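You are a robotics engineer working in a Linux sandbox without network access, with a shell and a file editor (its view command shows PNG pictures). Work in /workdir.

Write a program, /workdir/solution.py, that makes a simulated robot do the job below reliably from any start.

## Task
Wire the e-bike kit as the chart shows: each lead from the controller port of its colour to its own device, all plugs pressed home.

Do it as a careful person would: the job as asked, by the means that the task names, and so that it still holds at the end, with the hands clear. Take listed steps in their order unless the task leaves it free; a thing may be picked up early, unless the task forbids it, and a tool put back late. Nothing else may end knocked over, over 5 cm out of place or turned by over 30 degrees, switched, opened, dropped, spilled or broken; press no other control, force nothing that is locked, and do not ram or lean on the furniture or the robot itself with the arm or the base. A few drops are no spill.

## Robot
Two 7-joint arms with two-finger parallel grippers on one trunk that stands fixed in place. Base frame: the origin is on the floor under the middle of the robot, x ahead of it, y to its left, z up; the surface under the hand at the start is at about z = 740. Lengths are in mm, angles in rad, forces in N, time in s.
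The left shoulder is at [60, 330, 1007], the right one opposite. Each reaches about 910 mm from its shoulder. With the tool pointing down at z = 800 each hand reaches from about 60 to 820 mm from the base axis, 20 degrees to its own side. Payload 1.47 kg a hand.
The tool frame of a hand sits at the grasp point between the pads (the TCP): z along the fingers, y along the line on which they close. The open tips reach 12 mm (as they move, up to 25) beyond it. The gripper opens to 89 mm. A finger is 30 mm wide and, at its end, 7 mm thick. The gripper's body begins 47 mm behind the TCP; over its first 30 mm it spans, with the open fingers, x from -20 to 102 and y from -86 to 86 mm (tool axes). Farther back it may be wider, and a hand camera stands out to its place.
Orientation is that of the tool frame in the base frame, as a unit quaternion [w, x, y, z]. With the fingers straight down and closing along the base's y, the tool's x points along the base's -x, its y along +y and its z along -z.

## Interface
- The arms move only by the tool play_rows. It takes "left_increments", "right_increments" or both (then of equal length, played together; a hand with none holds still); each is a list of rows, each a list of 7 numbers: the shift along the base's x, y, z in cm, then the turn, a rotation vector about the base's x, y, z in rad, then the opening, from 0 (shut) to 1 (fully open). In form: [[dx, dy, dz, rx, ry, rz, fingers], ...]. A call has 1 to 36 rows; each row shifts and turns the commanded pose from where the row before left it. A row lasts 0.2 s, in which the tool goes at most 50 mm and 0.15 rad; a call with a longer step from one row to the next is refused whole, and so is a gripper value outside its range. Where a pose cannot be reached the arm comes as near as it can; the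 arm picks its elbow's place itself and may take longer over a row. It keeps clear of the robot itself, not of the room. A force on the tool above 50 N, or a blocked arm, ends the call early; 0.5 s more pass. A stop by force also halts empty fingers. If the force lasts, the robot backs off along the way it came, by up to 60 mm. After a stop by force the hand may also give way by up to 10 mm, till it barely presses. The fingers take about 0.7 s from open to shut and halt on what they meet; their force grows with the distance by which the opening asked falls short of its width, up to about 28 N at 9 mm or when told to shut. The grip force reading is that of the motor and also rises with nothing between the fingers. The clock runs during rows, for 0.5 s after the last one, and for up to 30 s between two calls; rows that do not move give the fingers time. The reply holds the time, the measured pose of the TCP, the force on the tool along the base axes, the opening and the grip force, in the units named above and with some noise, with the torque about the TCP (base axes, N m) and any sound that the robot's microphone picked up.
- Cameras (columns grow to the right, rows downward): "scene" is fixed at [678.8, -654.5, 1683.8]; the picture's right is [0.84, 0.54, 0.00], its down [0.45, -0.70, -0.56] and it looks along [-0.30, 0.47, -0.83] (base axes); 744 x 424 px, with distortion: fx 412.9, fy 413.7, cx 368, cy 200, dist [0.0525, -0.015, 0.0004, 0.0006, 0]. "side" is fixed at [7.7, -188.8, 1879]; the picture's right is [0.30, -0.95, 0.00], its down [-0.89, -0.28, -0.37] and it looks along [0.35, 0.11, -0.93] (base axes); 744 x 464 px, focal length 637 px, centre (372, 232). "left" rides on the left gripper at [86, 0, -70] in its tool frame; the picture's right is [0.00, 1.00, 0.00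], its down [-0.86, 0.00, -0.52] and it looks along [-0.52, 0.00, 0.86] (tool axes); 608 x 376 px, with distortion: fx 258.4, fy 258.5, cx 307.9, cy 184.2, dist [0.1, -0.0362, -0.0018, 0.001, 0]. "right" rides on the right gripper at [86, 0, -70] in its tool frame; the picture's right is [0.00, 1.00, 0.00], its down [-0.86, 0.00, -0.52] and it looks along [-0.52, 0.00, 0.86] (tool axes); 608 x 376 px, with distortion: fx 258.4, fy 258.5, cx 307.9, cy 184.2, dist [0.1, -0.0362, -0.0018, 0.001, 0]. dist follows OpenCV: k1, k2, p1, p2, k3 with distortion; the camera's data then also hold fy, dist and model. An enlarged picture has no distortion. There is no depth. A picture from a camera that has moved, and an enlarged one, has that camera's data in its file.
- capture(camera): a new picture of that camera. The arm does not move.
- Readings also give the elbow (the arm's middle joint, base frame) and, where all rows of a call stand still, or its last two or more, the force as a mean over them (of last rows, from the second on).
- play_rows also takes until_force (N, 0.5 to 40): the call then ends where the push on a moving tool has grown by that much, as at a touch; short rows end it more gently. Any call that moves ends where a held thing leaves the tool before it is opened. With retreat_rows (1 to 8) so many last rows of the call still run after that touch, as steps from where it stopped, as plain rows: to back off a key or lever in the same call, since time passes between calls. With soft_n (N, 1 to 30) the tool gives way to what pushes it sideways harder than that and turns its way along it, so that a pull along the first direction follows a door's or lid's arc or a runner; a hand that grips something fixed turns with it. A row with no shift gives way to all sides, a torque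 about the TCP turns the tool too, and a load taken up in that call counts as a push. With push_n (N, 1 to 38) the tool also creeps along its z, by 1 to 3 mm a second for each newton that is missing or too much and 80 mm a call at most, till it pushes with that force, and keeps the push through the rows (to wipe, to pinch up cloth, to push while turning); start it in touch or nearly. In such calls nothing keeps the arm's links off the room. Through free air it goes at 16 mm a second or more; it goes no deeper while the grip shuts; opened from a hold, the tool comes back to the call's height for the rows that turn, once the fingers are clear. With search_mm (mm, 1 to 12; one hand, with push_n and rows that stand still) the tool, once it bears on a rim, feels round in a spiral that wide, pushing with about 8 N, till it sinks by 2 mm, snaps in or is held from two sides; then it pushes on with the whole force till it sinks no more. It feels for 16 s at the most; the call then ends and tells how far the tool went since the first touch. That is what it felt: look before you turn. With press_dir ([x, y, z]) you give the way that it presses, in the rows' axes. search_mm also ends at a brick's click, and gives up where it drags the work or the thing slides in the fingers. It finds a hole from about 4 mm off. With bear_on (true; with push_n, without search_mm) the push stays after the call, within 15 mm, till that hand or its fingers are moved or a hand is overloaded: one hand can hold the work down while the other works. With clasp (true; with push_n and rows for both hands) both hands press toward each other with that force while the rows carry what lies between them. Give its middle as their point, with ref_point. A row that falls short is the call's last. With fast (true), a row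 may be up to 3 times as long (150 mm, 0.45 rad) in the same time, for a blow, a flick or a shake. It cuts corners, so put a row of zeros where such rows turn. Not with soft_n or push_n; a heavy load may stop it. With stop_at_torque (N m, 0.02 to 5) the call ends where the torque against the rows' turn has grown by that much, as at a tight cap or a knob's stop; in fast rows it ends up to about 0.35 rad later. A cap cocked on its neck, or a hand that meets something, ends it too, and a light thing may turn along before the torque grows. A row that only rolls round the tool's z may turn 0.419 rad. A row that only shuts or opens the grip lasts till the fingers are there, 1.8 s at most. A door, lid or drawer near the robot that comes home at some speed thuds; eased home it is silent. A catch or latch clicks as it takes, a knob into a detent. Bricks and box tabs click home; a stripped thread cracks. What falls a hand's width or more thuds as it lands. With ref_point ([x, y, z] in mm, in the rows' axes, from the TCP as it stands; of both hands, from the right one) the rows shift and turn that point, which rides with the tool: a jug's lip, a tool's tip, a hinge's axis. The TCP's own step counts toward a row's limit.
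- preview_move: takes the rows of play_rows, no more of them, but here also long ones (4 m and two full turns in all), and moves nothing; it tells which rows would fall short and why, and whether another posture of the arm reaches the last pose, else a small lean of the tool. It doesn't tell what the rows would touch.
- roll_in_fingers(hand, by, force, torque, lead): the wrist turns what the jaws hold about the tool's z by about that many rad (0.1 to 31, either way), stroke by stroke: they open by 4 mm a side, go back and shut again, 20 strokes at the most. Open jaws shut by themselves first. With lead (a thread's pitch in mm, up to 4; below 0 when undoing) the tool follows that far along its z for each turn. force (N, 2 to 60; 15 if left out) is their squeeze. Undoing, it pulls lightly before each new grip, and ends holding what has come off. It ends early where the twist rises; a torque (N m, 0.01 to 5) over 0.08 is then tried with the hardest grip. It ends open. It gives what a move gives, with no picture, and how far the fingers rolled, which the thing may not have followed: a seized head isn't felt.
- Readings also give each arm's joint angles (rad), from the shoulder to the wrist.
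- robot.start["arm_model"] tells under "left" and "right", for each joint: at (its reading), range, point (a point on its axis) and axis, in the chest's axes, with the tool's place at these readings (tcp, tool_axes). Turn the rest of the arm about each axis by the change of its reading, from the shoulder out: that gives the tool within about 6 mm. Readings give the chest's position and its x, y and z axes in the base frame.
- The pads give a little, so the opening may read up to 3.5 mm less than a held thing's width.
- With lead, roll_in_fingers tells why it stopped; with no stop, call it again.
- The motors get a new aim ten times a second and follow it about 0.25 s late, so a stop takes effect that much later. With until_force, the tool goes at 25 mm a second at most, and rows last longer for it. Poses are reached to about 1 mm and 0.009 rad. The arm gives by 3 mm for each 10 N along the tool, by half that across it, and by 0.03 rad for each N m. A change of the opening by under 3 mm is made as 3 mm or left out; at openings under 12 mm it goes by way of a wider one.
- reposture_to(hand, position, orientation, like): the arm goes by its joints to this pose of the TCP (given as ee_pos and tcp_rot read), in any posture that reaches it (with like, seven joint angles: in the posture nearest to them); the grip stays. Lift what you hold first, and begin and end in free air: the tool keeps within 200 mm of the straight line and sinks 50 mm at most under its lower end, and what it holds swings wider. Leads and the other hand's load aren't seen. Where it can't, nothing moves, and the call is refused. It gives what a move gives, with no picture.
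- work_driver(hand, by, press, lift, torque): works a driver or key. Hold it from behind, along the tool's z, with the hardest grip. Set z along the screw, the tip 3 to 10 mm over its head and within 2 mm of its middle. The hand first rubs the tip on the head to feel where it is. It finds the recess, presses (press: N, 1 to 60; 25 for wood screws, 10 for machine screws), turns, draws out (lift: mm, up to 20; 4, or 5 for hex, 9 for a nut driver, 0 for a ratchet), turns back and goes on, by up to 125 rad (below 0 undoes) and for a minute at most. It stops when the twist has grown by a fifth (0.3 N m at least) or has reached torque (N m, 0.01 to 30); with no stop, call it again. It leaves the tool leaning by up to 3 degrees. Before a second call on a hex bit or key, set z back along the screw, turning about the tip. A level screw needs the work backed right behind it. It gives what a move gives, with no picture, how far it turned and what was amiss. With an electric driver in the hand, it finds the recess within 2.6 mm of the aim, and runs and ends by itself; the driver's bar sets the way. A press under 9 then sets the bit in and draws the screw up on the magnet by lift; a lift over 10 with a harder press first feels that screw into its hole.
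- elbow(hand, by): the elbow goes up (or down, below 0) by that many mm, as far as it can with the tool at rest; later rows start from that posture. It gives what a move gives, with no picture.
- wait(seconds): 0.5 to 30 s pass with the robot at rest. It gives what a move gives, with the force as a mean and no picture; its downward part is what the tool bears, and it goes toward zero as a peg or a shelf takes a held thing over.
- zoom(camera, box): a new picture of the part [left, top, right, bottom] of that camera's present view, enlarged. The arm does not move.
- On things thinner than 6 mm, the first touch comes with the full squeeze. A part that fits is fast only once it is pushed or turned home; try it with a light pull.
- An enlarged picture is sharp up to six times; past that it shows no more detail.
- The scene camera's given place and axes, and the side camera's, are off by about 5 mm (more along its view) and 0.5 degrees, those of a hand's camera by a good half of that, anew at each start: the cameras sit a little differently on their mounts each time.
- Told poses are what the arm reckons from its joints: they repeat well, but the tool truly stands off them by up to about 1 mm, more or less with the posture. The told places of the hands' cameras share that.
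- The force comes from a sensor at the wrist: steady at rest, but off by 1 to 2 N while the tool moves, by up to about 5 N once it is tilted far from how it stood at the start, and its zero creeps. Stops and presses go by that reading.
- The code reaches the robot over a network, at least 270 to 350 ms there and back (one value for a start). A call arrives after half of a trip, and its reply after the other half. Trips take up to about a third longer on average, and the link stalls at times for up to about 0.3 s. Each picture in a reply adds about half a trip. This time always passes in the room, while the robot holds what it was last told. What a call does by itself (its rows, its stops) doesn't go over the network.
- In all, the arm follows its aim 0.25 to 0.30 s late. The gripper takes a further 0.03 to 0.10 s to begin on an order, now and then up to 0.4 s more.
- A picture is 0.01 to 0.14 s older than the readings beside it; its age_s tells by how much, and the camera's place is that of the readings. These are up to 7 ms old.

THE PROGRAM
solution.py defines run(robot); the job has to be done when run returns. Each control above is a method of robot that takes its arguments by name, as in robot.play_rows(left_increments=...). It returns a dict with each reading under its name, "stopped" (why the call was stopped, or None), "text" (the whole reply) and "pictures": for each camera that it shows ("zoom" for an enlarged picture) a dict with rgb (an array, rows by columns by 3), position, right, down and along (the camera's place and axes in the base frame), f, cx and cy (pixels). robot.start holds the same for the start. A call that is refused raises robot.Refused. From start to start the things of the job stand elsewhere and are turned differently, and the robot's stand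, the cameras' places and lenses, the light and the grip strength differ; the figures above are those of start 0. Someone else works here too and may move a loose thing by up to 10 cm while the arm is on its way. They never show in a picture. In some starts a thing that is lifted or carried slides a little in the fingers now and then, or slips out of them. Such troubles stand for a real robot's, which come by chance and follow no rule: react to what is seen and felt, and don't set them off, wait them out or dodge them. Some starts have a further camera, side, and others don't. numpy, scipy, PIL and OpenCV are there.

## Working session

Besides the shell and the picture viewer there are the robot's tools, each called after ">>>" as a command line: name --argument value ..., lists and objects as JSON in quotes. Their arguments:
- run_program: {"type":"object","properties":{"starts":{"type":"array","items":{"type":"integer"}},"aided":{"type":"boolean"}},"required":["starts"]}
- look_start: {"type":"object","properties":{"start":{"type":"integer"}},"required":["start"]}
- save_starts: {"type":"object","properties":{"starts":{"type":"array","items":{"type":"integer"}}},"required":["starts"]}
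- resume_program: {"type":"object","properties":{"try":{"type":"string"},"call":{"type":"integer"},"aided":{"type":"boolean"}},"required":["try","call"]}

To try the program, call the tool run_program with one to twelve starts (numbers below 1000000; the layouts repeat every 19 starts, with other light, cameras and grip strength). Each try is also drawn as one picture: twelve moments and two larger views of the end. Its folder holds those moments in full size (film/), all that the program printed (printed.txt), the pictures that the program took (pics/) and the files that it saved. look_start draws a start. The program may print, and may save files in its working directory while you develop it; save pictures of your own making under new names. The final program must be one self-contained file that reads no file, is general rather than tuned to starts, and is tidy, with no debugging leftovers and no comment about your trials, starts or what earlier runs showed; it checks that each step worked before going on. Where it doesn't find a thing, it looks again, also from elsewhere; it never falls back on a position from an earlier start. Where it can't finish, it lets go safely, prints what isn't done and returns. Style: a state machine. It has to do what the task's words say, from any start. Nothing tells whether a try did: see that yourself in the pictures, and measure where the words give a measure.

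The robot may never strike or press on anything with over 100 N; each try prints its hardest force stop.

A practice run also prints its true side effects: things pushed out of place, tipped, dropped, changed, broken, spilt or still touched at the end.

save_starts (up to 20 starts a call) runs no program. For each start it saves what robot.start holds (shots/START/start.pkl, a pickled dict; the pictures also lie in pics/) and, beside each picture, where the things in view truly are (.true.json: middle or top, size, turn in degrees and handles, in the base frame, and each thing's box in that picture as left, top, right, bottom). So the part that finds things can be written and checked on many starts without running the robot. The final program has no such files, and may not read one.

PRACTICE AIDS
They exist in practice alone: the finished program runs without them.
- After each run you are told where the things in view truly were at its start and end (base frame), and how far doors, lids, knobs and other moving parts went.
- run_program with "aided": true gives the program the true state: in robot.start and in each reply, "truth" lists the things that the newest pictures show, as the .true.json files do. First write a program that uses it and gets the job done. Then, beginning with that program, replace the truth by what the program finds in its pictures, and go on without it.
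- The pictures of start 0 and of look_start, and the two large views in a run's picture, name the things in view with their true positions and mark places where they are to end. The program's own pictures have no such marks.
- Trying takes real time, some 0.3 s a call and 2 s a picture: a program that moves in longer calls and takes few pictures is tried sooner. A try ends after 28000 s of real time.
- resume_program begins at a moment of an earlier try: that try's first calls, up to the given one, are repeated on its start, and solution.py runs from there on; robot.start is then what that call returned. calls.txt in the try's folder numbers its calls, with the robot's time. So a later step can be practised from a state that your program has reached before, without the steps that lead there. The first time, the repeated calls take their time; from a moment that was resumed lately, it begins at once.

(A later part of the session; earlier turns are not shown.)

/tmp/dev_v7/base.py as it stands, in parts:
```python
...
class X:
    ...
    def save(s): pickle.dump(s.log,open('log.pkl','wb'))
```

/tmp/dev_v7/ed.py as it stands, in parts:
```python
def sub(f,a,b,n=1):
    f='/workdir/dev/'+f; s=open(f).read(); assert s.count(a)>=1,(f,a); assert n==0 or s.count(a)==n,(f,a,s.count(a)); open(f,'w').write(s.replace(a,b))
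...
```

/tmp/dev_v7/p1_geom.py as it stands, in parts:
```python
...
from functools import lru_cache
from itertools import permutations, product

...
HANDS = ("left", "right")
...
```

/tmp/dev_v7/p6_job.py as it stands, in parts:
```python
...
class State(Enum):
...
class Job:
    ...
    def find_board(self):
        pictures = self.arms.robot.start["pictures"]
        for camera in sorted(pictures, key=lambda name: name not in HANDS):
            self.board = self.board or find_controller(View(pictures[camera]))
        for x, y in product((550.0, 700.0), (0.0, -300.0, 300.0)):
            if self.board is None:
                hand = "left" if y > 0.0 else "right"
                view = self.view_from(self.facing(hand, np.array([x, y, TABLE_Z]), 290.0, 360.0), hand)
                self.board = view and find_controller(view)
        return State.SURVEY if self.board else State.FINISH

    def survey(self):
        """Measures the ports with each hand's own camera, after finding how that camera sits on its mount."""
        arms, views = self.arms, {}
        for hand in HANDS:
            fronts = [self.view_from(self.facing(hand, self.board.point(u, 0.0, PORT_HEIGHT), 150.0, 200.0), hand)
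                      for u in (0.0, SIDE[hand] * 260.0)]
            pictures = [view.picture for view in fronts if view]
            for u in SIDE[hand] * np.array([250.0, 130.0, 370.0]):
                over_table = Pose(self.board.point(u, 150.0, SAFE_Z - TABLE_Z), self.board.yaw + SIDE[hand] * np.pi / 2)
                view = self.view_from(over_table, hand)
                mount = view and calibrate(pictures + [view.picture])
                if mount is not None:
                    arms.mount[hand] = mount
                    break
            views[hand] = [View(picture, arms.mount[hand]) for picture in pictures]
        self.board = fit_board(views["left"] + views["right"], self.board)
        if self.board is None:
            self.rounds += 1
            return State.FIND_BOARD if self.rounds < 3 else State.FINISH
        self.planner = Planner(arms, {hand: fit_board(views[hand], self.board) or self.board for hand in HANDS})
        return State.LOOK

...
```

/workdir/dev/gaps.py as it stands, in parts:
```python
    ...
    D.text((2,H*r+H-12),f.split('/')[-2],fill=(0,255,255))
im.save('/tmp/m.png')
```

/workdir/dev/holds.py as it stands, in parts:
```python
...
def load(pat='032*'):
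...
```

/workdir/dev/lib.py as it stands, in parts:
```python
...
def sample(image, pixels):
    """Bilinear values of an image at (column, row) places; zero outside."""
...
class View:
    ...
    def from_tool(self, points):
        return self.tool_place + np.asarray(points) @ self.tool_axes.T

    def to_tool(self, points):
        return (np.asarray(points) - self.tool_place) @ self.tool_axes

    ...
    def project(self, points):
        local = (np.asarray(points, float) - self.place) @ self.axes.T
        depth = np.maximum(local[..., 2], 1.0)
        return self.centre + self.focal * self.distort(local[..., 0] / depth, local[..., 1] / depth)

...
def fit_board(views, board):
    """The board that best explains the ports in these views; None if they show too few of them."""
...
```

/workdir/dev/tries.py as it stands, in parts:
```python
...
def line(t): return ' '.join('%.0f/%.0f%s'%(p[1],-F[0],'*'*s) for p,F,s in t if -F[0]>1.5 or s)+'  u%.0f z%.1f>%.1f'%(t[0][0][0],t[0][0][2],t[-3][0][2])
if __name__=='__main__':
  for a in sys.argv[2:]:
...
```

```bash
cd /workdir; cat dev/p4_leads.py; cat dev/holds.py dev/t_hold.py dev/build.py; python3 dev/build.py
```

```text
# ---------------------------------------------------------------- seeing the leads
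CLEAR_LIKENESS = 0.72
CABLE_STEP = 6.0


@dataclass
class Plug:
    colour: str
    place: np.ndarray
    yaw: float
    likeness: float
    covered: bool = False


def plug_outline(along, across, slant, softness):
    """How much of the lead's colour a plug puts at these places of a level plane through its axis, and where that
    tells nothing because of the pin.  slant is how far the line of sight moves, along and across, per mm of height."""
    height = np.linspace(-PLUG_RADIUS, PLUG_RADIUS, 11)[:, None]
    a, off_axis = along - slant[0] * height, np.hypot(across - slant[1] * height, height)
    depth = np.minimum(np.interp(a, *PLUG_PROFILE) - off_axis, PLUG_FACE - a).max(0)
    pin = np.minimum(PIN_RADIUS + 1.0 - off_axis, PIN_LENGTH / 2 + 1.5 - np.abs(a - PLUG_FACE - PIN_LENGTH / 2)).max(0)
    return np.clip(0.5 + depth / softness, 0.0, 1.0), pin > 0.0


class TableMap:
    """Part of the table as one picture shows it, laid out in the board's frame and split into the leads' colours."""

    def __init__(self, view, board, opening, u_range, d_range, cell=1.0, height=PLUG_RADIUS):
        self.view, self.board, self.cell, self.height = view, board, cell, height
        self.us, self.ds = np.arange(*u_range, cell), np.arange(*d_range, cell)
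        self.points = board.point(self.us[None, :], self.ds[:, None], height)
        self.seen = view.shows(self.points) & ~view.behind_fingers(self.points, opening)
        kit_hides = KIT_END + 0.45 * np.maximum(KIT_END - np.sign(self.us) * board.local(view.place)[0], 0.0)
        self.seen &= (self.ds[:, None] < TABLE_DEPTH) & ((self.ds[:, None] >= -5.0) | (np.abs(self.us) > kit_hides))
        self.rgb = sample(view.rgb, view.project(self.points))
        self.shares = colour_shares(self.rgb, self.bare_table()) * self.seen[..., None]
        on_plate = (self.ds[:, None] < PLATE_OUT + 4.0) & (np.abs(self.us) < PLATE_END + 12.0)
        orange = self.shares[..., COLOURS.index("orange")]
        orange[on_plate] = np.clip((orange[on_plate] - 0.7) / 0.3, 0.0, 1.0)
        self.shares[(self.ds[:, None] < 3.0) & (np.abs(self.us) < 150.0) & (height < PORT_HEIGHT)] = 0.0

    def bare_table(self):
        """The table's colour at each place, with its shadows and without the leads."""
        table = self.seen & (self.ds[:, None] > PLATE_OUT + 4.0)
        if not table.any():
            return TABLE_RGB
        usual = np.median(self.rgb[table], axis=0)
        ratio = self.rgb / np.maximum(usual, 8.0)
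        table &= (np.ptp(ratio, axis=-1) < 0.25 * ratio.mean(-1)) & (ratio.mean(-1) > 0.3)
        if not table.any():
            return usual
        stride = max(1, round(2.0 / self.cell))
        nearest = ndimage.distance_transform_edt(~table[::stride, ::stride], return_distances=False,
                                                 return_indices=True)
        filled = self.rgb[::stride, ::stride][tuple(nearest)].astype(np.uint8)
        return cv2.resize(cv2.medianBlur(filled, 25), self.rgb.shape[1::-1]).astype(np.float32)

    def pixels(self, points):
        u, d, _ = self.board.local(points)
        return np.stack([u - self.us[0], d - self.ds[0]], -1) / self.cell

    def sees(self, points):
        return sample(self.seen.view(np.uint8), self.pixels(points)) > 0

    def behind(self, point):
        """Where something above the map's level shows in the map."""
        ray = point - self.view.place
        return self.view.place + ray * (TABLE_Z + self.height - self.view.place[2]) / ray[2]

    def own(self, colour, points):
        return sample(self.shares, self.pixels(points))[..., COLOURS.index(colour)]

    def others(self, colour, points):
        shares = sample(self.shares, self.pixels(points))
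        return np.delete(shares, COLOURS.index(colour), axis=-1).max(-1)

    def fit_plug(self, colour, place, yaw):
        """The plug that best fits the picture near a guess."""
        near = self.seen & (np.linalg.norm(self.points - place, axis=-1) < 36.0)
        offsets, shares = self.points[near] - place, self.shares[near]
        close = np.abs(offsets @ heading(yaw + np.pi / 2)) < 17.0
        offsets, shares = offsets[close], shares[close]
        if len(offsets) < 100:
            return Plug(colour, place, yaw, 0.0)
        own = np.clip((shares[:, COLOURS.index(colour)] - 0.15) / 0.7, 0.0, 1.0)
        foreign = np.delete(shares, COLOURS.index(colour), axis=1) > 0.5
        sight = self.view.place - place
        softness = 1.0 + 1.5 * np.linalg.norm(sight) / self.view.focal[0]

        def compare(trial):
            axes = np.array([heading(trial[2]), heading(trial[2] + np.pi / 2)])
            along, across = axes @ (offsets - [trial[0], trial[1], 0.0]).T
            model, pin = plug_outline(along, across, axes @ sight / sight[2], softness)
            weight = np.where(pin, 0.3, 1.0) * np.clip((30.0 + along) / 6.0, 0.4, 1.0)
            return model, np.where(foreign.any(1), 0.4, weight) * (own - model), along

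        trial = optimize.least_squares(lambda t: compare(t + 50.0)[1], np.array([0.0, 0.0, yaw]) - 50.0,
                                       diff_step=[4e-3, 4e-3, 4e-4], x_scale=[1.0, 1.0, 0.08], max_nfev=12).x + 50.0
        model, misfit, along = compare(trial)
        area = model.sum() * self.cell ** 2
        likeness = (1.0 - np.sum(misfit ** 2) / max(model.sum(), 1.0)) * min(1.0, area / 380.0)
        on_top, beside = foreign[(model > 0.9) & (along > -PLUG_TAIL)].sum(0), foreign[model < 0.1].sum(0)
        covered = np.minimum(on_top, beside).max() * self.cell ** 2 > 12.0
        return Plug(colour, place + [trial[0], trial[1], 0.0], float(wrap(trial[2])), likeness, covered)

    def axis_at(self, colour, place):
        """The heading, either way, along which the lead runs here."""
        yaws = np.linspace(0.0, np.pi, 18, endpoint=False)
        bar = np.stack(np.meshgrid(np.arange(-16.0, 16.1, 2.0), [-3.0, 0.0, 3.0]), -1).reshape(-1, 2)
        filled = [self.own(colour, place + bar @ [heading(a), heading(a + np.pi / 2)]).sum() for a in yaws]
        return yaws[np.argmax(filled)]

    def plugs(self, colour):
        """Everything here that clearly looks like a plug of this colour."""
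        own = self.shares[..., COLOURS.index(colour)]
        thick = cv2.GaussianBlur(own, (0, 0), 4.5 / self.cell)
        thick[cv2.blur(own, (round(40.0 / self.cell),) * 2) > 0.6] = 0.0
        found = []
        for _ in range(6):
            at = np.unravel_index(np.argmax(thick), thick.shape)
            if thick[at] < 0.5:
                break
            place = self.points[at]
            thick[np.linalg.norm(self.points - place, axis=-1) < 24.0] = 0.0
            axis = self.axis_at(colour, place)
            found.append(max((self.fit_plug(colour, place - 2.0 * heading(a), a) for a in (axis, axis + np.pi)),
                             key=lambda plug: plug.likeness))
        return [plug for plug in found if plug.likeness > CLEAR_LIKENESS]

    def loose_ends(self, colour):
        """Places where a cable of this colour stops in plain view, each taken for a plug that cannot be made out."""
        untraced = cv2.GaussianBlur(self.shares[..., COLOURS.index(colour)], (0, 0), 2.0 / self.cell)
        found = []
        for _ in range(4):
            at = np.unravel_index(np.argmax(untraced), untraced.shape)
            if untraced[at] < 0.3:
                break
            seed, axis = self.points[at], self.axis_at(colour, self.points[at])
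            halves = [[(seed, course + np.pi)] + list(filter(None, follow_cable(self, colour, seed, course, 420.0)))
                      for course in (axis, axis + np.pi)]
            for place, _ in halves[0] + halves[1]:
                cv2.circle(untraced, tuple(int(v) for v in self.pixels(place)), round(14.0 / self.cell), 0.0, -1)
            for place, back in (half[-1] for half in halves if len(halves[0] + halves[1]) > 12):
                if self.sees(place - 25.0 * heading(back)):
                    guess = place + 10.0 * heading(back)
                    likeness = self.fit_plug(colour, guess, back + np.pi).likeness
                    found.append(Plug(colour, guess, float(wrap(back + np.pi)), likeness, covered=True))
        return found


def follow_cable(sight, colour, place, course, length):
    """Steps along a cable from a place and a first course: (place, heading back), or None where it is hidden."""
    bends = np.radians(np.arange(-37.5, 38.0, 7.5))
    ahead = np.array([4.0, 7.0, 10.0, 13.0, 16.0])
    trail, courses, lost = [], [course] * 3, 0
    while len(trail) * CABLE_STEP < length and lost <= 3:
        rays = place + ahead[None, :, None] * np.array([heading(course + b) for b in bends])[:, None]
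        fit = np.maximum(sight.own(colour, rays), 0.3 * sight.others(colour, rays)).mean(1) - 0.2 * bends ** 2
        course += bends[np.argmax(fit)]
        if abs(course - courses[-3]) > 1.65:
            return trail[:-1]
        courses.append(course)
        place = place + CABLE_STEP * heading(course)
        section = place + np.arange(-4.0, 4.1)[:, None] * heading(course + np.pi / 2)
        weight = sight.own(colour, section) ** 2
        lost = 0 if weight.max() > 0.08 else lost + 1
        if not lost:
            place = weight @ section / weight.sum()
        trail.append(None if lost else (place, course + np.pi))
    return trail


class Overview:
    """The whole working area, from maps that each answer for the part nearest to their camera."""

    def __init__(self, maps):
        self.maps = maps

    def read(self, values, points):
        best, result = np.inf, 0.0
        for part in self.maps:
            distance = np.where(part.sees(points), np.linalg.norm(points - part.view.place, axis=-1), np.inf)
            result, best = np.where(distance < best, values(part), result), np.minimum(distance, best)
        return result

    def own(self, colour, points):
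        return self.read(lambda part: part.own(colour, points), points)

    def others(self, colour, points):
        return self.read(lambda part: part.others(colour, points), points)

    def course(self, plug):
        """Points 1 mm apart along the half of the lead that begins with this plug."""
        tail = plug.place - PLUG_TAIL * heading(plug.yaw)
        trail = filter(None, follow_cable(self, plug.colour, tail, plug.yaw + np.pi, CABLE_LENGTH / 2))
        places = [plug.place + PLUG_FACE * heading(plug.yaw), tail] + [place for place, _ in trail]
        return np.concatenate([np.linspace(a, b, round(np.linalg.norm(b - a))) for a, b in zip(places, places[1:])])

    def layering(self, loose):
        """For pairs of leads, from 0 to 1, how plainly the first lies under the second where they cross."""
        courses = {colour: np.concatenate([self.course(plug) for plug in plugs])
                   for colour, plugs in loose.items() if plugs}
        under = {}
        for lower, upper in permutations(courses, 2):
            crossing = courses[lower][np.linalg.norm(courses[lower][:, None] - courses[upper], axis=-1).min(1) < 2.0]
            if len(crossing):
                hidden = np.mean(self.own(upper, crossing) - self.own(lower, crossing))
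                under[lower, upper] = np.clip(3.0 * hidden, 0.0, 1.0)
        return under

    def loose_plugs(self, colour, seated):
        """The plugs of a lead that lie on the table, given the places of those that sit in their ports."""
        found = []
        for search, apart in ((TableMap.plugs, 15.0), (TableMap.loose_ends, 45.0)):
            if len(found) + len(seated) == 2:
                break
            rated = [(plug.likeness - np.linalg.norm(plug.place - part.view.place) / 3000.0, plug)
                     for part in self.maps for plug in search(part, colour)
                     if all(np.linalg.norm(plug.place - part.behind(place)) > apart for place in seated)]
            for _, plug in sorted(rated, key=lambda pair: -pair[0]):
                if len(found) + len(seated) < 2 and all(np.linalg.norm(plug.place - p.place) > apart for p in found):
                    found.append(plug)
        return found
import sys,glob,pickle,numpy as np,cv2
sys.path.insert(0,'/workdir/dev')
from lib import *
def load(pat='032*'):
    S=[]
    for f in sorted(glob.glob('/workdir/runs/%s/holds.pkl'%pat)):
        for s in pickle.load(open(f,'rb')):
            s['pic']['rgb']=cv2.imdecode(s['pic']['rgb'],1); s['run']=f.split('/')[-2]; s['view']=View(s['pic'],s['mount'])
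            T=[t for t in s.get('truth',[]) if 'plug' in t['name'] and np.linalg.norm(t['centre']-s['place'])<40]
            s['t']=T[0] if T else None; S.append(s)
    return S
import pickle,traceback
def run(robot):
    j=Job(robot); A=j.arms; out=[]; rng=np.random.default_rng(int(robot.start['left_ee_pos'][1]*10)%1000+int(robot.start['pictures']['left']['rgb'].sum()%1000))
    try:
        j.find_board(); j.survey(); P=j.planner
        for rnd in range(3):
            j.look(); plugs=[p for ps in P.loose.values() for p in ps]; rng.shuffle(plugs); used=set()
            for plug in plugs:
                if plug.colour in used or A.reply['clock']>620: continue
                pitch=rng.uniform(-.4,.4) if rng.random()<.8 else 0.
                gs=[g for g in P.plug_grasps(plug,pitch) if g.roll==0 and P.effort(g)<np.inf and P.clutter(g)<2]
                if not gs: continue
                j.grasp=min(gs,key=P.effort); h=j.grasp.hand
                if j.aim() is not State.TAKE: continue
                used.add(plug.colour); g=j.grasp
                g=replace(g,spot=g.spot+rng.uniform(-3,3)*heading(g.yaw)); pose=A.fitted(h,g.pose()).shifted(UP*(3.3 if rng.random()<.3 else 0.))
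                A.move(h,pose.at_height(SAFE_Z),pose.shifted(15*UP)); A.move(h,pose,until_force=4.); w=A.grip(h,0.); p0=A.pose(h)
                if 12<w<15.6:
                    A.move(h,p0.shifted(55*UP),p0.shifted(55*UP)); p=A.pose(h)
                    v=View(robot.start['pictures'][h],A.mount[h]); px=v.project(v.from_tool([[42,-14,32],[42,14,32],[-24,-14,2],[-24,14,2]]))
                    r=robot.zoom(camera=h,box=[int(x) for x in (*px.min(0),*px.max(0))])
                    pic=dict(r['pictures']['zoom']); pic['rgb']=cv2.imencode('.png',pic['rgb'])[1]
                    T=[t for t in r['truth'] if plug.colour in t['name']]
                    out.append(dict(pic=pic,mount=A.mount[h],colour=plug.colour,hand=h,pitch=pitch,held=(g.plug.place-p0.place)@p0.axes(),place=p.place,axes=p.axes(),truth=T,width=w))
                    A.move(h,p0.shifted(1*UP))
                j.let_go()
    except Exception: print(traceback.format_exc()[-500:])
    pickle.dump(out,open('holds.pkl','wb')); print(len(out),'samples')
import sys,glob
parts=sorted(glob.glob('/workdir/dev/p[0-9]_*.py'))
src=''.join(open(p).read() for p in parts)
open('/workdir/dev/lib.py','w').write(src)
for t in sys.argv[1:]: src+='\n\n'+open(t).read()
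open('/workdir/solution.py','w').write(src)
print(len(src.splitlines()),'lines')
1511 lines
```

```bash
cd /workdir/dev; cat ed.py; python3 - <<'E'
from ed import *
sub('p6_job.py','''        pictures = self.arms.robot.start["pictures"]
        for camera in sorted(pictures, key=lambda name: name not in HANDS):
''','''        """Finds the controller in the first pictures, or else by looking round with the hands' cameras."""
        pictures = {} if self.rounds else self.arms.robot.start["pictures"]
        for camera in sorted(pictures, key=lambda name: name not in HANDS):
''')
sub('p6_job.py','''        self.board = fit_board(views["left"] + views["right"], self.board)
        if self.board is None:
''','''        fronts = views["left"] + views["right"]
        guesses = filter(None, chain(map(find_controller, fronts), [self.board]))
        self.board = next(filter(None, (fit_board(fronts, guess) for guess in guesses)), None)
        if self.board is None:
''')
sub('p1_geom.py','from itertools import permutations, product','from itertools import chain, permutations, product')
E
cat > t_find.py <<'E'
def run(robot):
    import time
    T=[t for t in robot.start.get('truth',[]) if 'controller' in t['name']]
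    for forced in (0,1):
        j=Job(robot) if not forced else j
        j.rounds=forced; j.board=None
        s=j.find_board(); rough=j.board; t0=j.arms.reply['clock']
        s2=j.survey() if s is State.SURVEY else None
        print(forced,s,s2,'rough',rough and np.round([rough.x,rough.y,np.degrees(rough.yaw)],1),'fine',j.board and np.round([j.board.x,j.board.y,np.degrees(j.board.yaw)],2),'clock',t0,j.arms.reply['clock'])
E
cd ..; python3 dev/build.py dev/t_find.py
```

```text
def sub(f,a,b,n=1):
    f='/workdir/dev/'+f; s=open(f).read(); assert s.count(a)>=1,(f,a); assert n==0 or s.count(a)==n,(f,a,s.count(a)); open(f,'w').write(s.replace(a,b))
def between(f,a,b,new):
    f='/workdir/dev/'+f; s=open(f).read(); i=s.index(a); j=s.index(b,i); open(f,'w').write(s[:i]+new+s[j:])
1525 lines
```

>>> run_program --starts '[3817,3805,3800,3810]'

```text
start 3817: the program ran to its end; ended at 120 s after 35 calls; force stops 0; side effects: none; picture: runs/033_start3817/film.png
truly, at the start (base frame, mm): red lead middle [322.0, 461.0, 743.0]; red plug middle [304.0, 284.0, 747.0], turned 179.0 degrees; red plug middle [352.0, 639.0, 747.0], turned -17.0 degrees; green lead middle [425.0, -166.0, 743.0]; green plug middle [431.0, 16.0, 747.0], turned -4.0 degrees; green plug middle [405.0, -347.0, 747.0], turned 175.0 degrees; white lead middle [449.0, 280.0, 743.0]; white plug middle [468.0, 99.0, 747.0], turned -174.0 degrees; white plug middle [425.0, 460.0, 747.0], turned 7.0 degrees; purple lead middle [260.0, -196.0, 743.0]; purple plug middle [254.0, -15.0, 747.0], turned 0.0 degrees; purple plug middle [251.0, -378.0, 747.0], turned 179.0 degrees; orange lead middle [397.0, -98.0, 743.0]; orange plug middle [414.0, 83.0, 747.0], turned -7.0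 degrees; orange plug middle [366.0, -277.0, 747.0], turned 172.0 degrees; yellow lead middle [358.0, 377.0, 743.0]
truly, at the end (base frame, mm): red lead middle [322.0, 461.0, 743.0]; red plug middle [304.0, 284.0, 747.0], turned 179.0 degrees; red plug middle [352.0, 639.0, 747.0], turned -17.0 degrees; green lead middle [425.0, -166.0, 743.0]; green plug middle [431.0, 16.0, 747.0], turned -4.0 degrees; green plug middle [405.0, -347.0, 747.0], turned 175.0 degrees; white lead middle [449.0, 280.0, 743.0]; white plug middle [468.0, 99.0, 747.0], turned -174.0 degrees; white plug middle [425.0, 460.0, 747.0], turned 7.0 degrees; purple lead middle [260.0, -196.0, 743.0]; purple plug middle [254.0, -15.0, 747.0], turned 0.0 degrees; purple plug middle [251.0, -378.0, 747.0], turned 179.0 degrees; orange lead middle [397.0, -98.0, 743.0]; orange plug middle [414.0, 83.0, 747.0], turned -7.0 degrees; orange plug middle [366.0, -277.0, 747.0], turned 172.0 degrees; yellow lead middle [358.0, 377.0, 743.0]
0 State.SURVEY State.LOOK rough [502.  88.  -2.] fine [ 4.8432e+02  1.1971e+02 -1.0000e-02] clock 0.0 56.2
1 State.SURVEY State.LOOK rough [486. 122.   0.] fine [ 4.8413e+02  1.1983e+02 -1.0000e-02] clock 68.7 118.7

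start 3805: the program ran to its end; ended at 92 s after 30 calls; force stops 0; side effects: none; picture: runs/033_start3805/film.png
truly, at the start (base frame, mm): red lead middle [400.0, -78.0, 743.0]; red plug middle [361.0, -255.0, 747.0], turned 170.0 degrees; red plug middle [424.0, 102.0, 747.0], turned -10.0 degrees; green lead middle [599.0, -655.0, 744.0]; green plug middle [614.0, -474.0, 747.0], turned -1.0 degrees; green plug middle [603.0, -837.0, 747.0], turned 178.0 degrees; white lead middle [565.0, -179.0, 743.0]; white plug middle [509.0, -352.0, 747.0], turned -107.0 degrees; white plug middle [607.0, -2.0, 747.0], turned -15.0 degrees; purple lead middle [460.0, -726.0, 743.0]; purple plug middle [413.0, -551.0, 747.0], turned 13.0 degrees; purple plug middle [493.0, -905.0, 747.0], turned -168.0 degrees; orange lead middle [594.0, -554.0, 743.0]; orange plug middle [559.0, -375.0, 747.0], turned 9.0 degrees; orange plug middle [614.0, -735.0, 747.0], turned -172.0 degrees; yellow lead middle [501.0, -254.0, 743.0]
truly, at the end (base frame, mm): red lead middle [400.0, -78.0, 743.0]; red plug middle [361.0, -255.0, 747.0], turned 170.0 degrees; red plug middle [424.0, 102.0, 747.0], turned -10.0 degrees; green lead middle [599.0, -655.0, 744.0]; green plug middle [614.0, -474.0, 747.0], turned -1.0 degrees; green plug middle [603.0, -837.0, 747.0], turned 178.0 degrees; white lead middle [565.0, -179.0, 743.0]; white plug middle [509.0, -352.0, 747.0], turned -107.0 degrees; white plug middle [607.0, -2.0, 747.0], turned -15.0 degrees; purple lead middle [460.0, -726.0, 743.0]; purple plug middle [413.0, -551.0, 747.0], turned 13.0 degrees; orange lead middle [594.0, -554.0, 743.0]; orange plug middle [559.0, -375.0, 747.0], turned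 9.0 degrees; orange plug middle [614.0, -735.0, 747.0], turned -172.0 degrees; yellow lead middle [501.0, -254.0, 743.0]; yellow plug middle [514.0, -436.0, 747.0], turned -175.0 degrees
0 State.SURVEY State.LOOK rough [ 638. -384.    0.] fine [ 6.3470e+02 -3.8024e+02 -1.0000e-02] clock 0.0 35.9
1 State.SURVEY State.LOOK rough [ 638. -388.    0.] fine [ 6.3486e+02 -3.8038e+02 -6.0000e-02] clock 49.5 90.8

start 3800: the program ran to its end; ended at 101 s after 32 calls; force stops 0; side effects: none; picture: runs/033_start3800/film.png
truly, at the start (base frame, mm): red lead middle [232.0, 217.0, 743.0]; red plug middle [225.0, 36.0, 747.0], turned 180.0 degrees; red plug middle [224.0, 399.0, 747.0], turned 0.0 degrees; green lead middle [392.0, -275.0, 743.0]; green plug middle [385.0, -93.0, 747.0], turned 0.0 degrees; green plug middle [385.0, -457.0, 747.0], turned 180.0 degrees; white lead middle [427.0, 135.0, 743.0]; white plug middle [425.0, -47.0, 747.0], turned -179.0 degrees; white plug middle [415.0, 316.0, 747.0], turned 2.0 degrees; purple lead middle [246.0, -230.0, 743.0]; purple plug middle [225.0, -49.0, 747.0], turned 5.0 degrees; purple plug middle [253.0, -411.0, 747.0], turned -176.0 degrees; orange lead middle [449.0, -374.0, 743.0]; orange plug middle [439.0, -192.0, 747.0], turned 1.0 degrees; orange plug middle [445.0, -556.0, 747.0], turned -179.0 degrees; yellow lead middle [343.0, 283.0, 743.0]
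truly, at the end (base frame, mm): red lead middle [232.0, 217.0, 743.0]; red plug middle [225.0, 36.0, 747.0], turned 180.0 degrees; red plug middle [224.0, 399.0, 747.0], turned 0.0 degrees; green lead middle [392.0, -275.0, 743.0]; green plug middle [385.0, -93.0, 747.0], turned 0.0 degrees; green plug middle [385.0, -457.0, 747.0], turned 180.0 degrees; white lead middle [427.0, 135.0, 743.0]; white plug middle [425.0, -47.0, 747.0], turned -179.0 degrees; white plug middle [415.0, 316.0, 747.0], turned 2.0 degrees; purple lead middle [246.0, -230.0, 743.0]; purple plug middle [225.0, -49.0, 747.0], turned 5.0 degrees; orange lead middle [449.0, -374.0, 743.0]; orange plug middle [439.0, -192.0, 747.0], turned 1.0 degrees; yellow lead middle [343.0, 283.0, 743.0]; yellow plug middle [316.0, 103.0, 747.0], turned 173.0 degrees; yellow plug middle [357.0, 464.0, 747.0], turned -6.0 degrees
0 State.SURVEY State.LOOK rough [488. -32.   0.] fine [ 4.846e+02 -3.056e+01 -7.000e-02] clock 0.0 41.5
1 State.SURVEY State.LOOK rough [484. -32.   0.] fine [ 4.848e+02 -3.036e+01 -3.000e-02] clock 54.0 99.9

start 3810: the program ran to its end; ended at 102 s after 32 calls; force stops 0; side effects: none; picture: runs/033_start3810/film.png
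truly, at the start (base frame, mm): red lead middle [302.0, 233.0, 743.0]; red plug middle [287.0, 52.0, 747.0], turned 177.0 degrees; red plug middle [303.0, 415.0, 747.0], turned -2.0 degrees; green lead middle [480.0, -216.0, 743.0]; green plug middle [462.0, -34.0, 747.0], turned 4.0 degrees; green plug middle [483.0, -397.0, 747.0], turned -177.0 degrees; white lead middle [393.0, 237.0, 743.0]; white plug middle [327.0, 68.0, 747.0], turned 161.0 degrees; white plug middle [446.0, 412.0, 747.0], turned -19.0 degrees; purple lead middle [321.0, -296.0, 743.0]; purple plug middle [299.0, -116.0, 747.0], turned 5.0 degrees; purple plug middle [328.0, -478.0, 747.0], turned -176.0 degrees; orange lead middle [389.0, -187.0, 743.0]; orange plug middle [385.0, -5.0, 747.0], turned 0.0 degrees; orange plug middle [380.0, -368.0, 747.0], turned 179.0 degrees; yellow lead middle [469.0, 371.0, 743.0]
truly, at the end (base frame, mm): red lead middle [302.0, 233.0, 743.0]; red plug middle [287.0, 52.0, 747.0], turned 177.0 degrees; red plug middle [303.0, 415.0, 747.0], turned -2.0 degrees; green lead middle [480.0, -216.0, 743.0]; green plug middle [462.0, -34.0, 747.0], turned 4.0 degrees; green plug middle [483.0, -397.0, 747.0], turned -177.0 degrees; white lead middle [393.0, 237.0, 743.0]; white plug middle [327.0, 68.0, 747.0], turned 161.0 degrees; white plug middle [446.0, 412.0, 747.0], turned -19.0 degrees; purple lead middle [321.0, -296.0, 743.0]; purple plug middle [299.0, -116.0, 747.0], turned 5.0 degrees; purple plug middle [328.0, -478.0, 747.0], turned -176.0 degrees; orange lead middle [389.0, -187.0, 743.0]; orange plug middle [385.0, -5.0, 747.0], turned 0.0 degrees; orange plug middle [380.0, -368.0, 747.0], turned 179.0 degrees; yellow lead middle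 [469.0, 371.0, 743.0]
0 State.SURVEY State.LOOK rough [540.  20.   0.] fine [ 5.3378e+02  1.9030e+01 -2.1000e-01] clock 0.0 42.3
1 State.SURVEY State.LOOK rough [534.  18.   0.] fine [ 5.3458e+02  1.9130e+01 -2.5000e-01] clock 54.9 100.8
```

```bash
cd /workdir; cat > /tmp/h1.py <<'E'
import sys; sys.path.insert(0,'/workdir/dev')
from holds import *
S=load()
print(len(S),sum(s['t'] is not None for s in S))
seen={}
for s in S:
    seen.setdefault(s['colour'],[]).append(s)
tiles=[]
for c in ['white','red','yellow','purple']:
    L=sorted(seen[c],key=lambda s:s['pitch'])
    row=[]
    for s in (L[0],L[len(L)//3],L[len(L)//2],L[2*len(L)//3],L[-1]):
        im=s['pic']['rgb'][:,304-110:304+110].copy()
        cv2.putText(im,'%.0f'%np.degrees(s['pitch']),(2,15),0,.5,(255,255,0),1)
        row.append(im)
    tiles.append(np.hstack(row))
m=np.vstack([np.hstack(tiles[:2])[:, :2200],np.hstack(tiles[2:])[:, :2200]])
cv2.imwrite('/tmp/m.png',m[...,::-1]); print(m.shape)
print([t for t in S[0]['truth']][:2], S[0]['held'], S[0]['place'])
E
python3 /tmp/h1.py
```

```text
102 72
(756, 2200, 3)
[{'name': 'yellow lead', 'centre': [503.0, -260.0, 757.0], 'corners': [[512.0, -415.0, 802.0], [477.0, -98.0, 747.0], [477.0, -98.0, 747.0], [512.0, -415.0, 802.0]], 'top_z': 802.0}] [ 4.09479577  0.19633616 19.44155505] [ 513.2 -431.6  821.5]
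```

View /tmp/m.png

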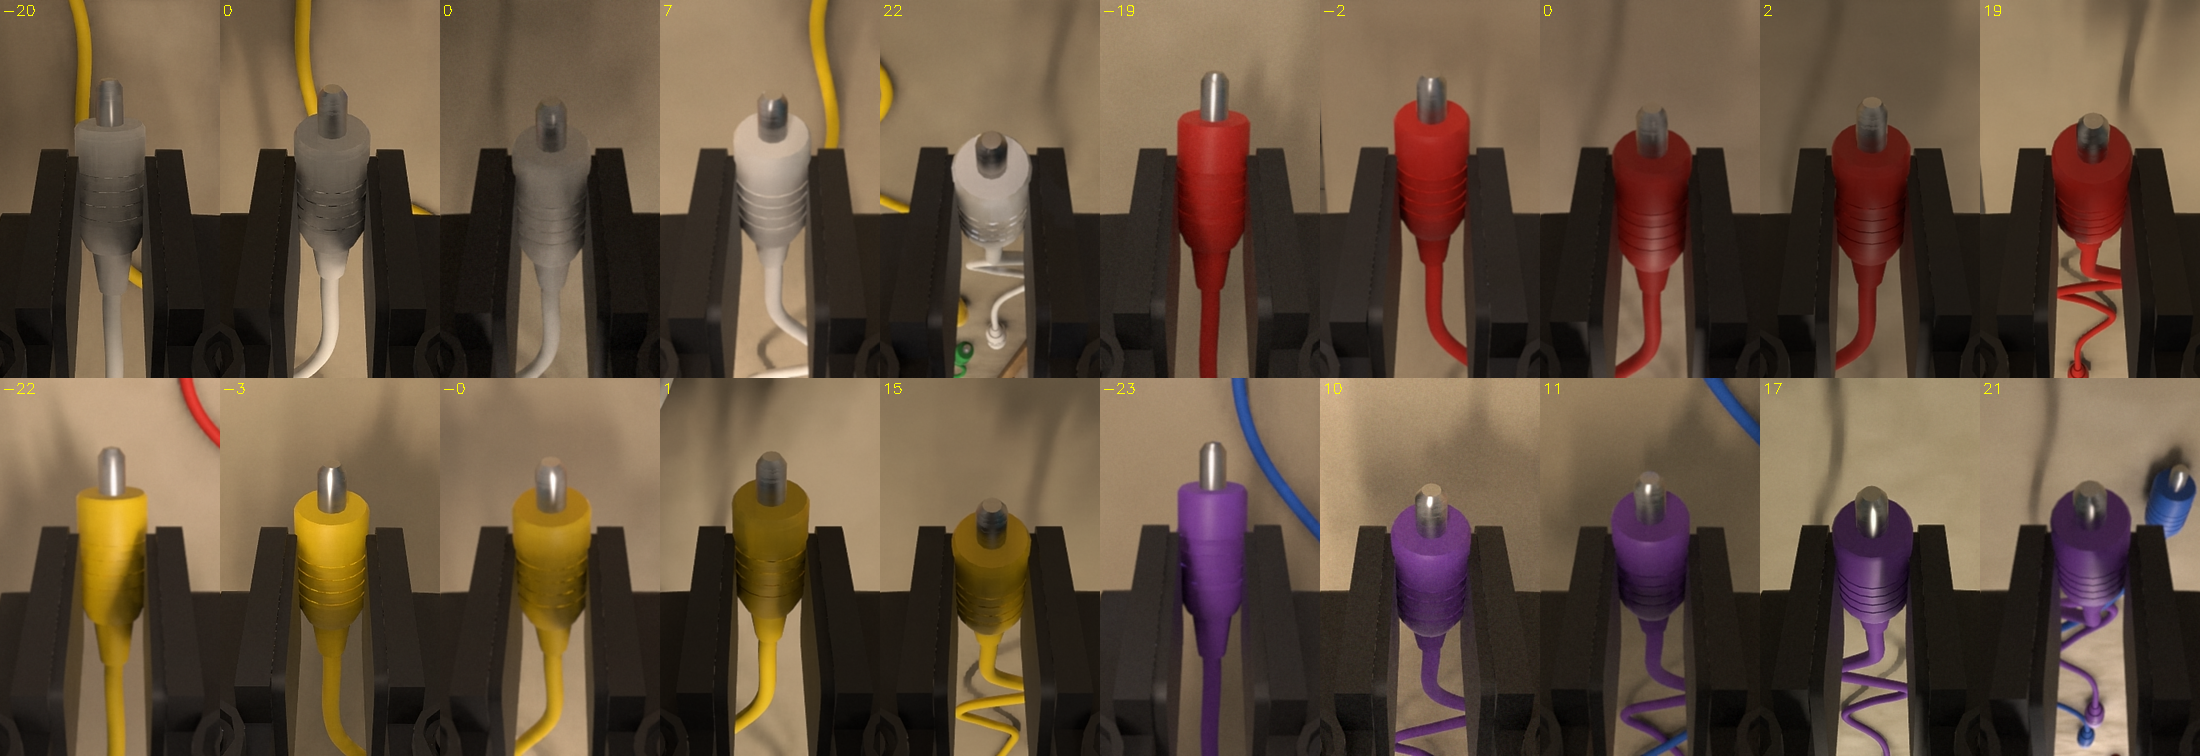

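```bash
cd /workdir; cat > /tmp/h2.py <<'E'
import sys,time; sys.path.insert(0,'/workdir/dev')
from holds import *
S=load()
EDGES=np.array([[(23,1.7,0),(23,1.7,70)],[(22.2,2.5,90),(14,2.5,90)],[(14,2.5,100),(14,2.5,180)],[(14,7,28),(14,7,90)],[(14,7,90),(-7.7,7,90)],[(-7.7,7,100),(-7.7,7,120)],[(-12,5,120),(-12,5,140)],[(-14,4,95),(-22,3,95)],[(-22,3,100),(-22,3,140)]],float)
def pts(E=EDGES,n=7):
    a,r,f=np.linspace(E[:,0],E[:,1],n,axis=1).transpose(2,0,1); f=np.radians(f)
    P=np.stack([a,r*np.sin(f),r*np.cos(f)],-1); return np.concatenate([P,P*[1,-1,1]])
def place(P,x,y,z,p):
    # p: hand pitch that levels; negative = nose-down in tool
    c,s=np.cos(p),np.sin(p)
    return np.stack([x+P[...,0]*c+P[...,2]*s,y+P[...,1],z-P[...,0]*s+P[...,2]*c],-1)
if __name__=='__main__':
    L=[s for s in S if s['t'] is not None and s['colour'] in('red','yellow','blue','white')]; L.sort(key=lambda s:s['pitch']); T=[]
    for s in L[::len(L)//8][:8]:
        v=s['view']; k=3; im=cv2.resize(s['pic']['rgb'][50:330,304-50:304+50],None,fx=k,fy=k,interpolation=cv2.INTER_CUBIC)
        x,_,z=s['held']
        for line in v.project(v.from_tool(place(pts(),x,0,z,s['pitch']))):
            cv2.polylines(im,[np.int32(((line-[254,50]+.5)*k-.5)*16)],False,(0,255,255),1,cv2.LINE_AA,4)
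        cv2.putText(im,'%.0f'%np.degrees(s['pitch']),(2,15),0,.5,(255,255,0),1); T.append(im)
    cv2.imwrite('/tmp/m.png',np.hstack(T)[...,::-1])
E
python3 /tmp/h2.py
```

```text
(no output)
```

View /tmp/m.png

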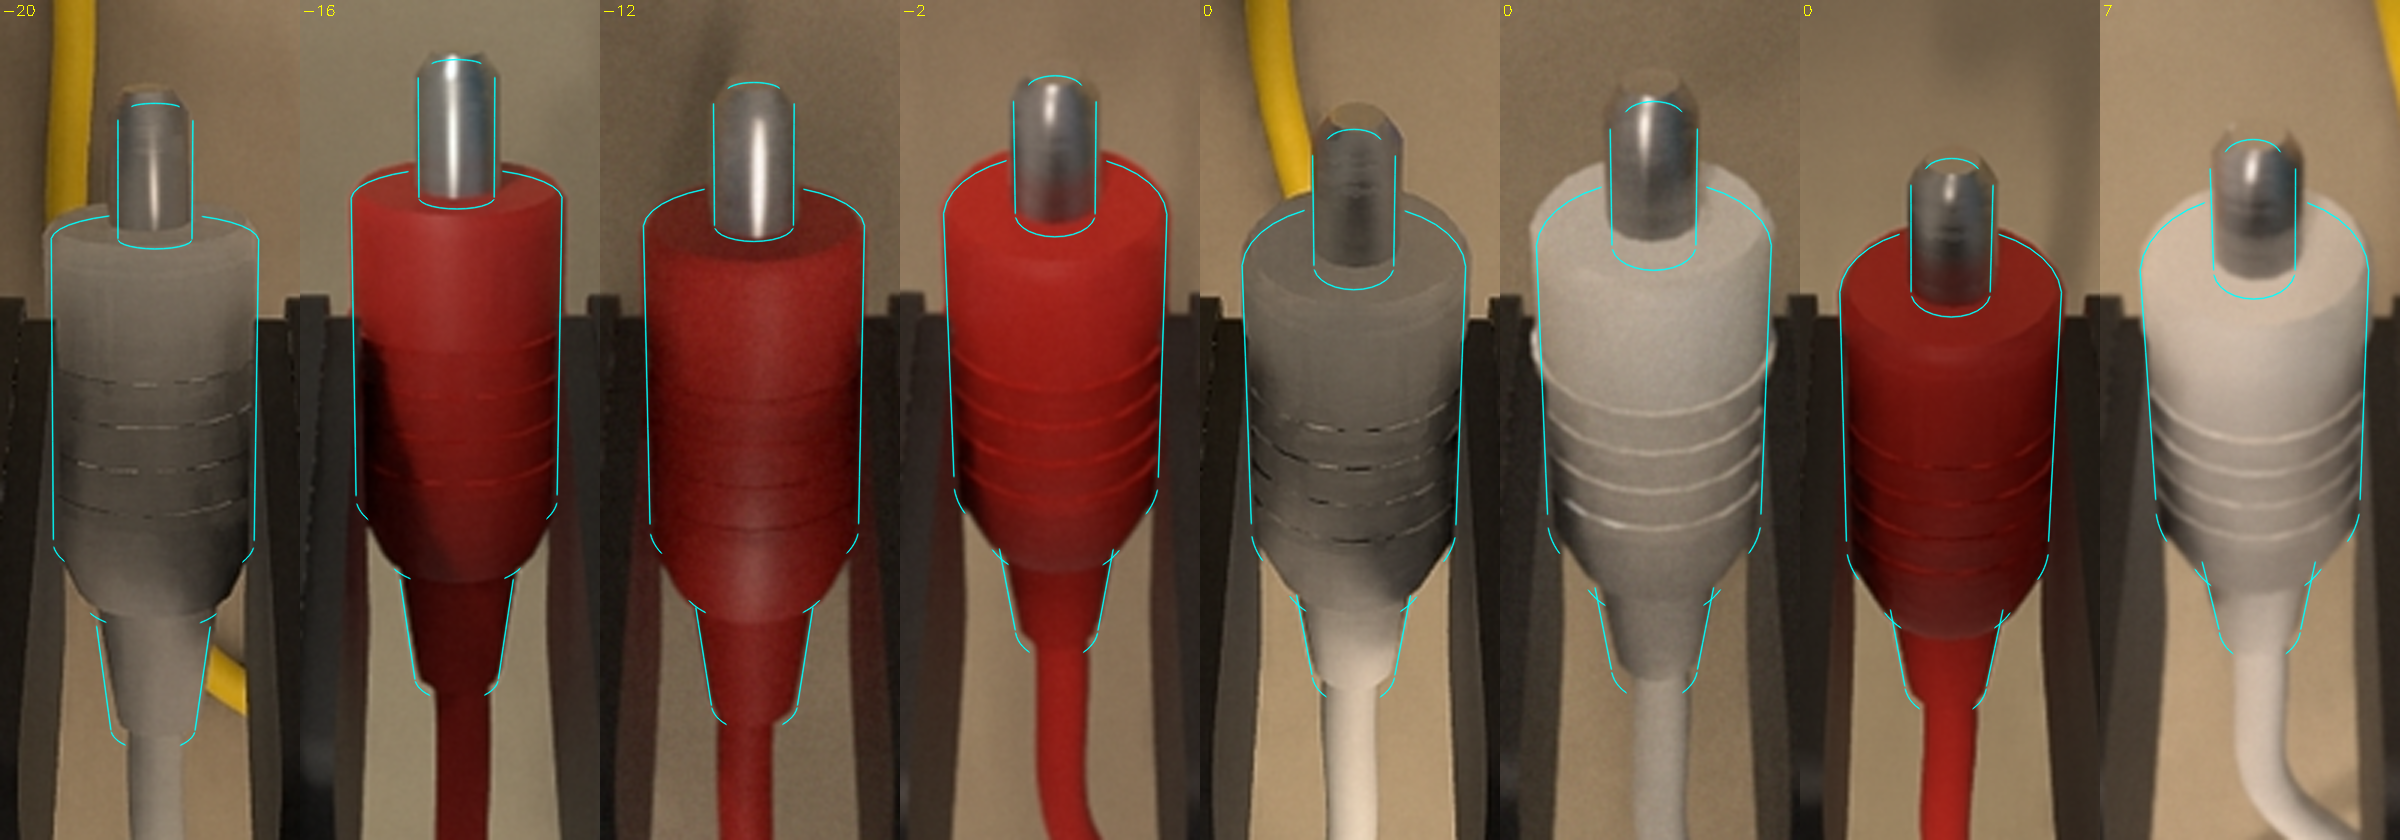

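```bash
cd /workdir; cat > /tmp/h3.py <<'E'
import sys,time; sys.path.insert(0,'/workdir/dev')
from holds import *
S=load()
EDGES=np.array([[(23,1.6,0),(23,1.6,60)],[(22.9,1.7,70),(22.1,2.5,75)],[(22.0,2.5,90),(14,2.5,90)],[(14,2.5,100),(14,2.5,180)],[(14,7,28),(14,7,90)],[(14,7,90),(0,7,90)],
  [(-9,6.5,110),(-14,4.7,110)],[(-14,4.7,112),(-14,4.7,130)],[(-17,3.25,97),(-22,2.6,97)],[(-22,2.6,100),(-22,2.6,130)]],float)
def feat(v,gain=3.0):
    L=np.log(cv2.GaussianBlur(v.rgb,(0,0),0.7)+12.0); m=L.mean(-1,keepdims=True)
    return np.float32(m+gain*(L-m))
def score(v,F,trials,E=EDGES,n=5,cap=0.35,step=1.3):
    a,r,f=np.linspace(E[:,0],E[:,1],n,axis=1).transpose(2,0,1); f=np.radians(f)
    a,r,f=(np.concatenate([q,q*sg]) for q,sg in ((a,1),(r,1),(f,-1)))
    x,y,z,p=trials.T[...,None,None]; c,s=np.cos(p),np.sin(p); dn=r*np.cos(f)
    px=v.project(v.from_tool(np.stack([x+a*c+dn*s,y+r*np.sin(f),z-a*s+dn*c],-1)))
    mid=(px[...,1:,:]+px[...,:-1,:])/2; t=np.diff(px,axis=-2); nrm=t[...,::-1]*[1,-1]/np.linalg.norm(t,axis=-1,keepdims=True)
    d=np.linalg.norm(sample(F,mid+step*nrm)-sample(F,mid-step*nrm),axis=-1)
    return (d/(d+cap))
def fit(v,held,p0=0.,E=EDGES,gain=3.0,prior=0.0008,**k):
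    F=feat(v,gain); eye=v.to_tool(v.place); ray=(held-eye)/np.linalg.norm(held-eye); acr=np.cross([0,1,0],ray)
    B=np.array([[*acr,0],[*ray,0],[0,1,0,0],[0,0,0,1]]); best=np.array([*held,p0])
    for ranges in ([(5,21),(3,3),(0,1),(.5,21)],[(.6,7),(3,5),(.3,3),(.075,7)],[(.2,5),(1.5,5),(.15,3),(.03,7)]):
        g=np.stack(np.meshgrid(*[np.linspace(-a,a,n) for a,n in ranges]),-1).reshape(-1,4)
        T=best+g@B; sc=score(v,F,T,E,**k).mean((1,2)); tot=sc-prior*np.sum((T[:,:3]-held)**2,1)
        i=np.argmax(tot); best=T[i]
    return best,sc[i]
def ev(verbose=False,**k):
    R=[]
    for s in S:
        h=s['held']*[1,0,1]; b,sc=fit(s['view'],h,**k); R.append([np.degrees(b[3]-s['pitch']),*(b[:3]-h),sc,np.degrees(s['pitch'])])
    R=np.array(R); print(k if 'E' not in k else '','mean',R[:,:5].mean(0).round(2),'sd',R[:,:5].std(0).round(2),'worst',np.sort(abs(R[:,0]))[-6:].round(1))
    if verbose:
        for i in np.argsort(-abs(R[:,0]))[:12]: print(i,S[i]['colour'],R[i].round(2),S[i]['t'] and {k:v for k,v in S[i]['t'].items() if k not in('name','centre','box','corners')})
    return R
if __name__=='__main__':
    t=time.time(); R=ev(True); print((time.time()-t)/102); np.save('/tmp/R.npy',R)
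    for lo,hi in ((-25,-12),(-12,-3),(-3,3),(3,12),(12,25)):
        m=(R[:,5]>lo)&(R[:,5]<=hi); print(lo,hi,m.sum(),np.median(R[m],0).round(2),R[m].std(0).round(2))
E
python3 /tmp/h3.py
```

```text
{} mean [-0.67  0.17  0.07  0.54  0.64] sd [1.23 0.91 0.08 1.07 0.08] worst [2.5 2.8 2.9 3.7 4.5 4.9]
63 green [ 4.87 -0.15  0.   -0.13  0.61  0.  ] {'size': [14.0, 14.0, 46.0], 'yaw': 29.0, 'tilt': 95, 'foot_top_z': [792.0, 813.0]}
71 white [ 4.5   2.09  0.   -1.16  0.36 -7.08] {'size': [14.0, 14.0, 46.0], 'yaw': 9.0, 'tilt': 90, 'foot_top_z': [795.0, 810.0]}
11 white [ -3.73  -0.22   0.14   1.79   0.45 -19.76] {'size': [14.0, 14.0, 46.0], 'yaw': -26.0, 'tilt': 89, 'foot_top_z': [794.0, 810.0]}
22 white [-2.93  0.97  0.03 -2.18  0.51 22.41] {'size': [14.0, 14.0, 46.0], 'yaw': 177.0, 'tilt': 90, 'foot_top_z': [795.0, 810.0]}
58 orange [-2.75 -0.23  0.15 -0.2   0.64 22.81] {'size': [14.0, 14.0, 46.0], 'yaw': 177.0, 'tilt': 90, 'foot_top_z': [795.0, 810.0]}
82 yellow [-2.54 -0.44  0.16  0.62  0.68 14.86] None
54 white [-2.38  3.12  0.07 -2.26  0.48 20.43] {'size': [14.0, 14.0, 46.0], 'yaw': -8.0, 'tilt': 89, 'foot_top_z': [794.0, 811.0]}
95 red [-2.31  0.43  0.01  1.44  0.66  1.74] {'size': [14.0, 14.0, 46.0], 'yaw': -162.0, 'tilt': 89, 'foot_top_z': [794.0, 810.0]}
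33 orange [-2.29 -0.3   0.15 -0.27  0.68 20.92] {'size': [14.0, 14.0, 46.0], 'yaw': -179.0, 'tilt': 90, 'foot_top_z': [795.0, 810.0]}
83 red [-2.27  0.43  0.14 -0.63  0.69 19.46] {'size': [14.0, 14.0, 46.0], 'yaw': 2.0, 'tilt': 90, 'foot_top_z': [795.0, 810.0]}
51 white [-2.22  1.51  0.18 -0.68  0.47 18.55] {'size': [14.0, 14.0, 46.0], 'yaw': -4.0, 'tilt': 89, 'foot_top_z': [793.0, 810.0]}
98 blue [ -2.18  -0.63   0.14   1.42   0.68 -20.74] None
0.06036564883063821
-25 -12 16 [ -0.68  -0.22   0.14   1.48   0.68 -17.45] [1.08 0.72 0.09 0.58 0.07 3.55]
-12 -3 15 [-0.26 -0.57  0.01  1.84  0.68 -9.99] [1.45 0.81 0.09 1.11 0.1  3.08]
-3 3 31 [-0.57 -0.07  0.13  0.68  0.66  0.  ] [1.19 0.89 0.07 0.71 0.09 0.78]
3 12 18 [-0.9   0.49  0.    0.2   0.66  9.57] [0.56 0.67 0.07 0.59 0.07 2.28]
12 25 22 [-1.5   0.75  0.06 -0.62  0.65 18.4 ] [0.76 0.87 0.08 0.76 0.07 2.81]
```

```bash
cd /workdir; cat > /tmp/h4.py <<'E'
import sys; sys.path.insert(0,'/tmp')
from h3 import *
R=np.load('/tmp/R.npy'); Q=[]
for s,r in zip(S,R):
    if s['t'] is None: continue
    v=s['view']; h=s['held']*[1,0,1]; A=s['axes']; ax=A[:,0].copy(); ax[2]=0; ax/=np.linalg.norm(ax)
    tr=np.array(s['t']['centre']); b=s['place']+A@h; e=s['place']+A@(h+r[1:4])
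    Q.append([r[5],(b-tr)@ax,(b-tr)[2],(e-tr)@ax,(e-tr)[2],s['colour']=='white',r[0]+0*(s['t']['tilt']-90),s['t']['tilt']-90])
Q=np.array(Q); print('pitch, blind along, blind up, seen along, seen up')
for lo,hi in ((-25,-12),(-12,-3),(-3,3),(3,12),(12,25)):
    m=(Q[:,0]>lo)&(Q[:,0]<=hi); print(lo,hi,m.sum(),Q[m,1:5].mean(0).round(2),Q[m,1:5].std(0).round(2))
m=Q[:,5]>0; print('white',Q[m,1:5].mean(0).round(2),Q[m,1:5].std(0).round(2))
print(np.unique(Q[:,7],return_counts=True))
E
python3 /tmp/h4.py
```

```text
pitch, blind along, blind up, seen along, seen up
-25 -12 10 [-1.49 -0.32 -1.21 -1.67] [0.69 0.37 0.64 0.84]
-12 -3 8 [-1.36 -0.01 -1.53 -1.  ] [0.75 0.23 0.59 1.  ]
-3 3 22 [-1.6  -0.23 -1.22 -0.79] [0.76 0.34 0.72 0.65]
3 12 12 [-1.01 -0.34 -0.69 -0.51] [0.84 0.36 0.46 0.62]
12 25 20 [-1.52 -0.04 -0.51  0.4 ] [0.61 0.34 0.84 0.52]
white [-1.8  -0.18 -0.44 -0.05] [0.81 0.36 0.88 0.99]
(array([-2., -1.,  0.,  1.,  5.]), array([ 1,  7, 60,  3,  1]))
```

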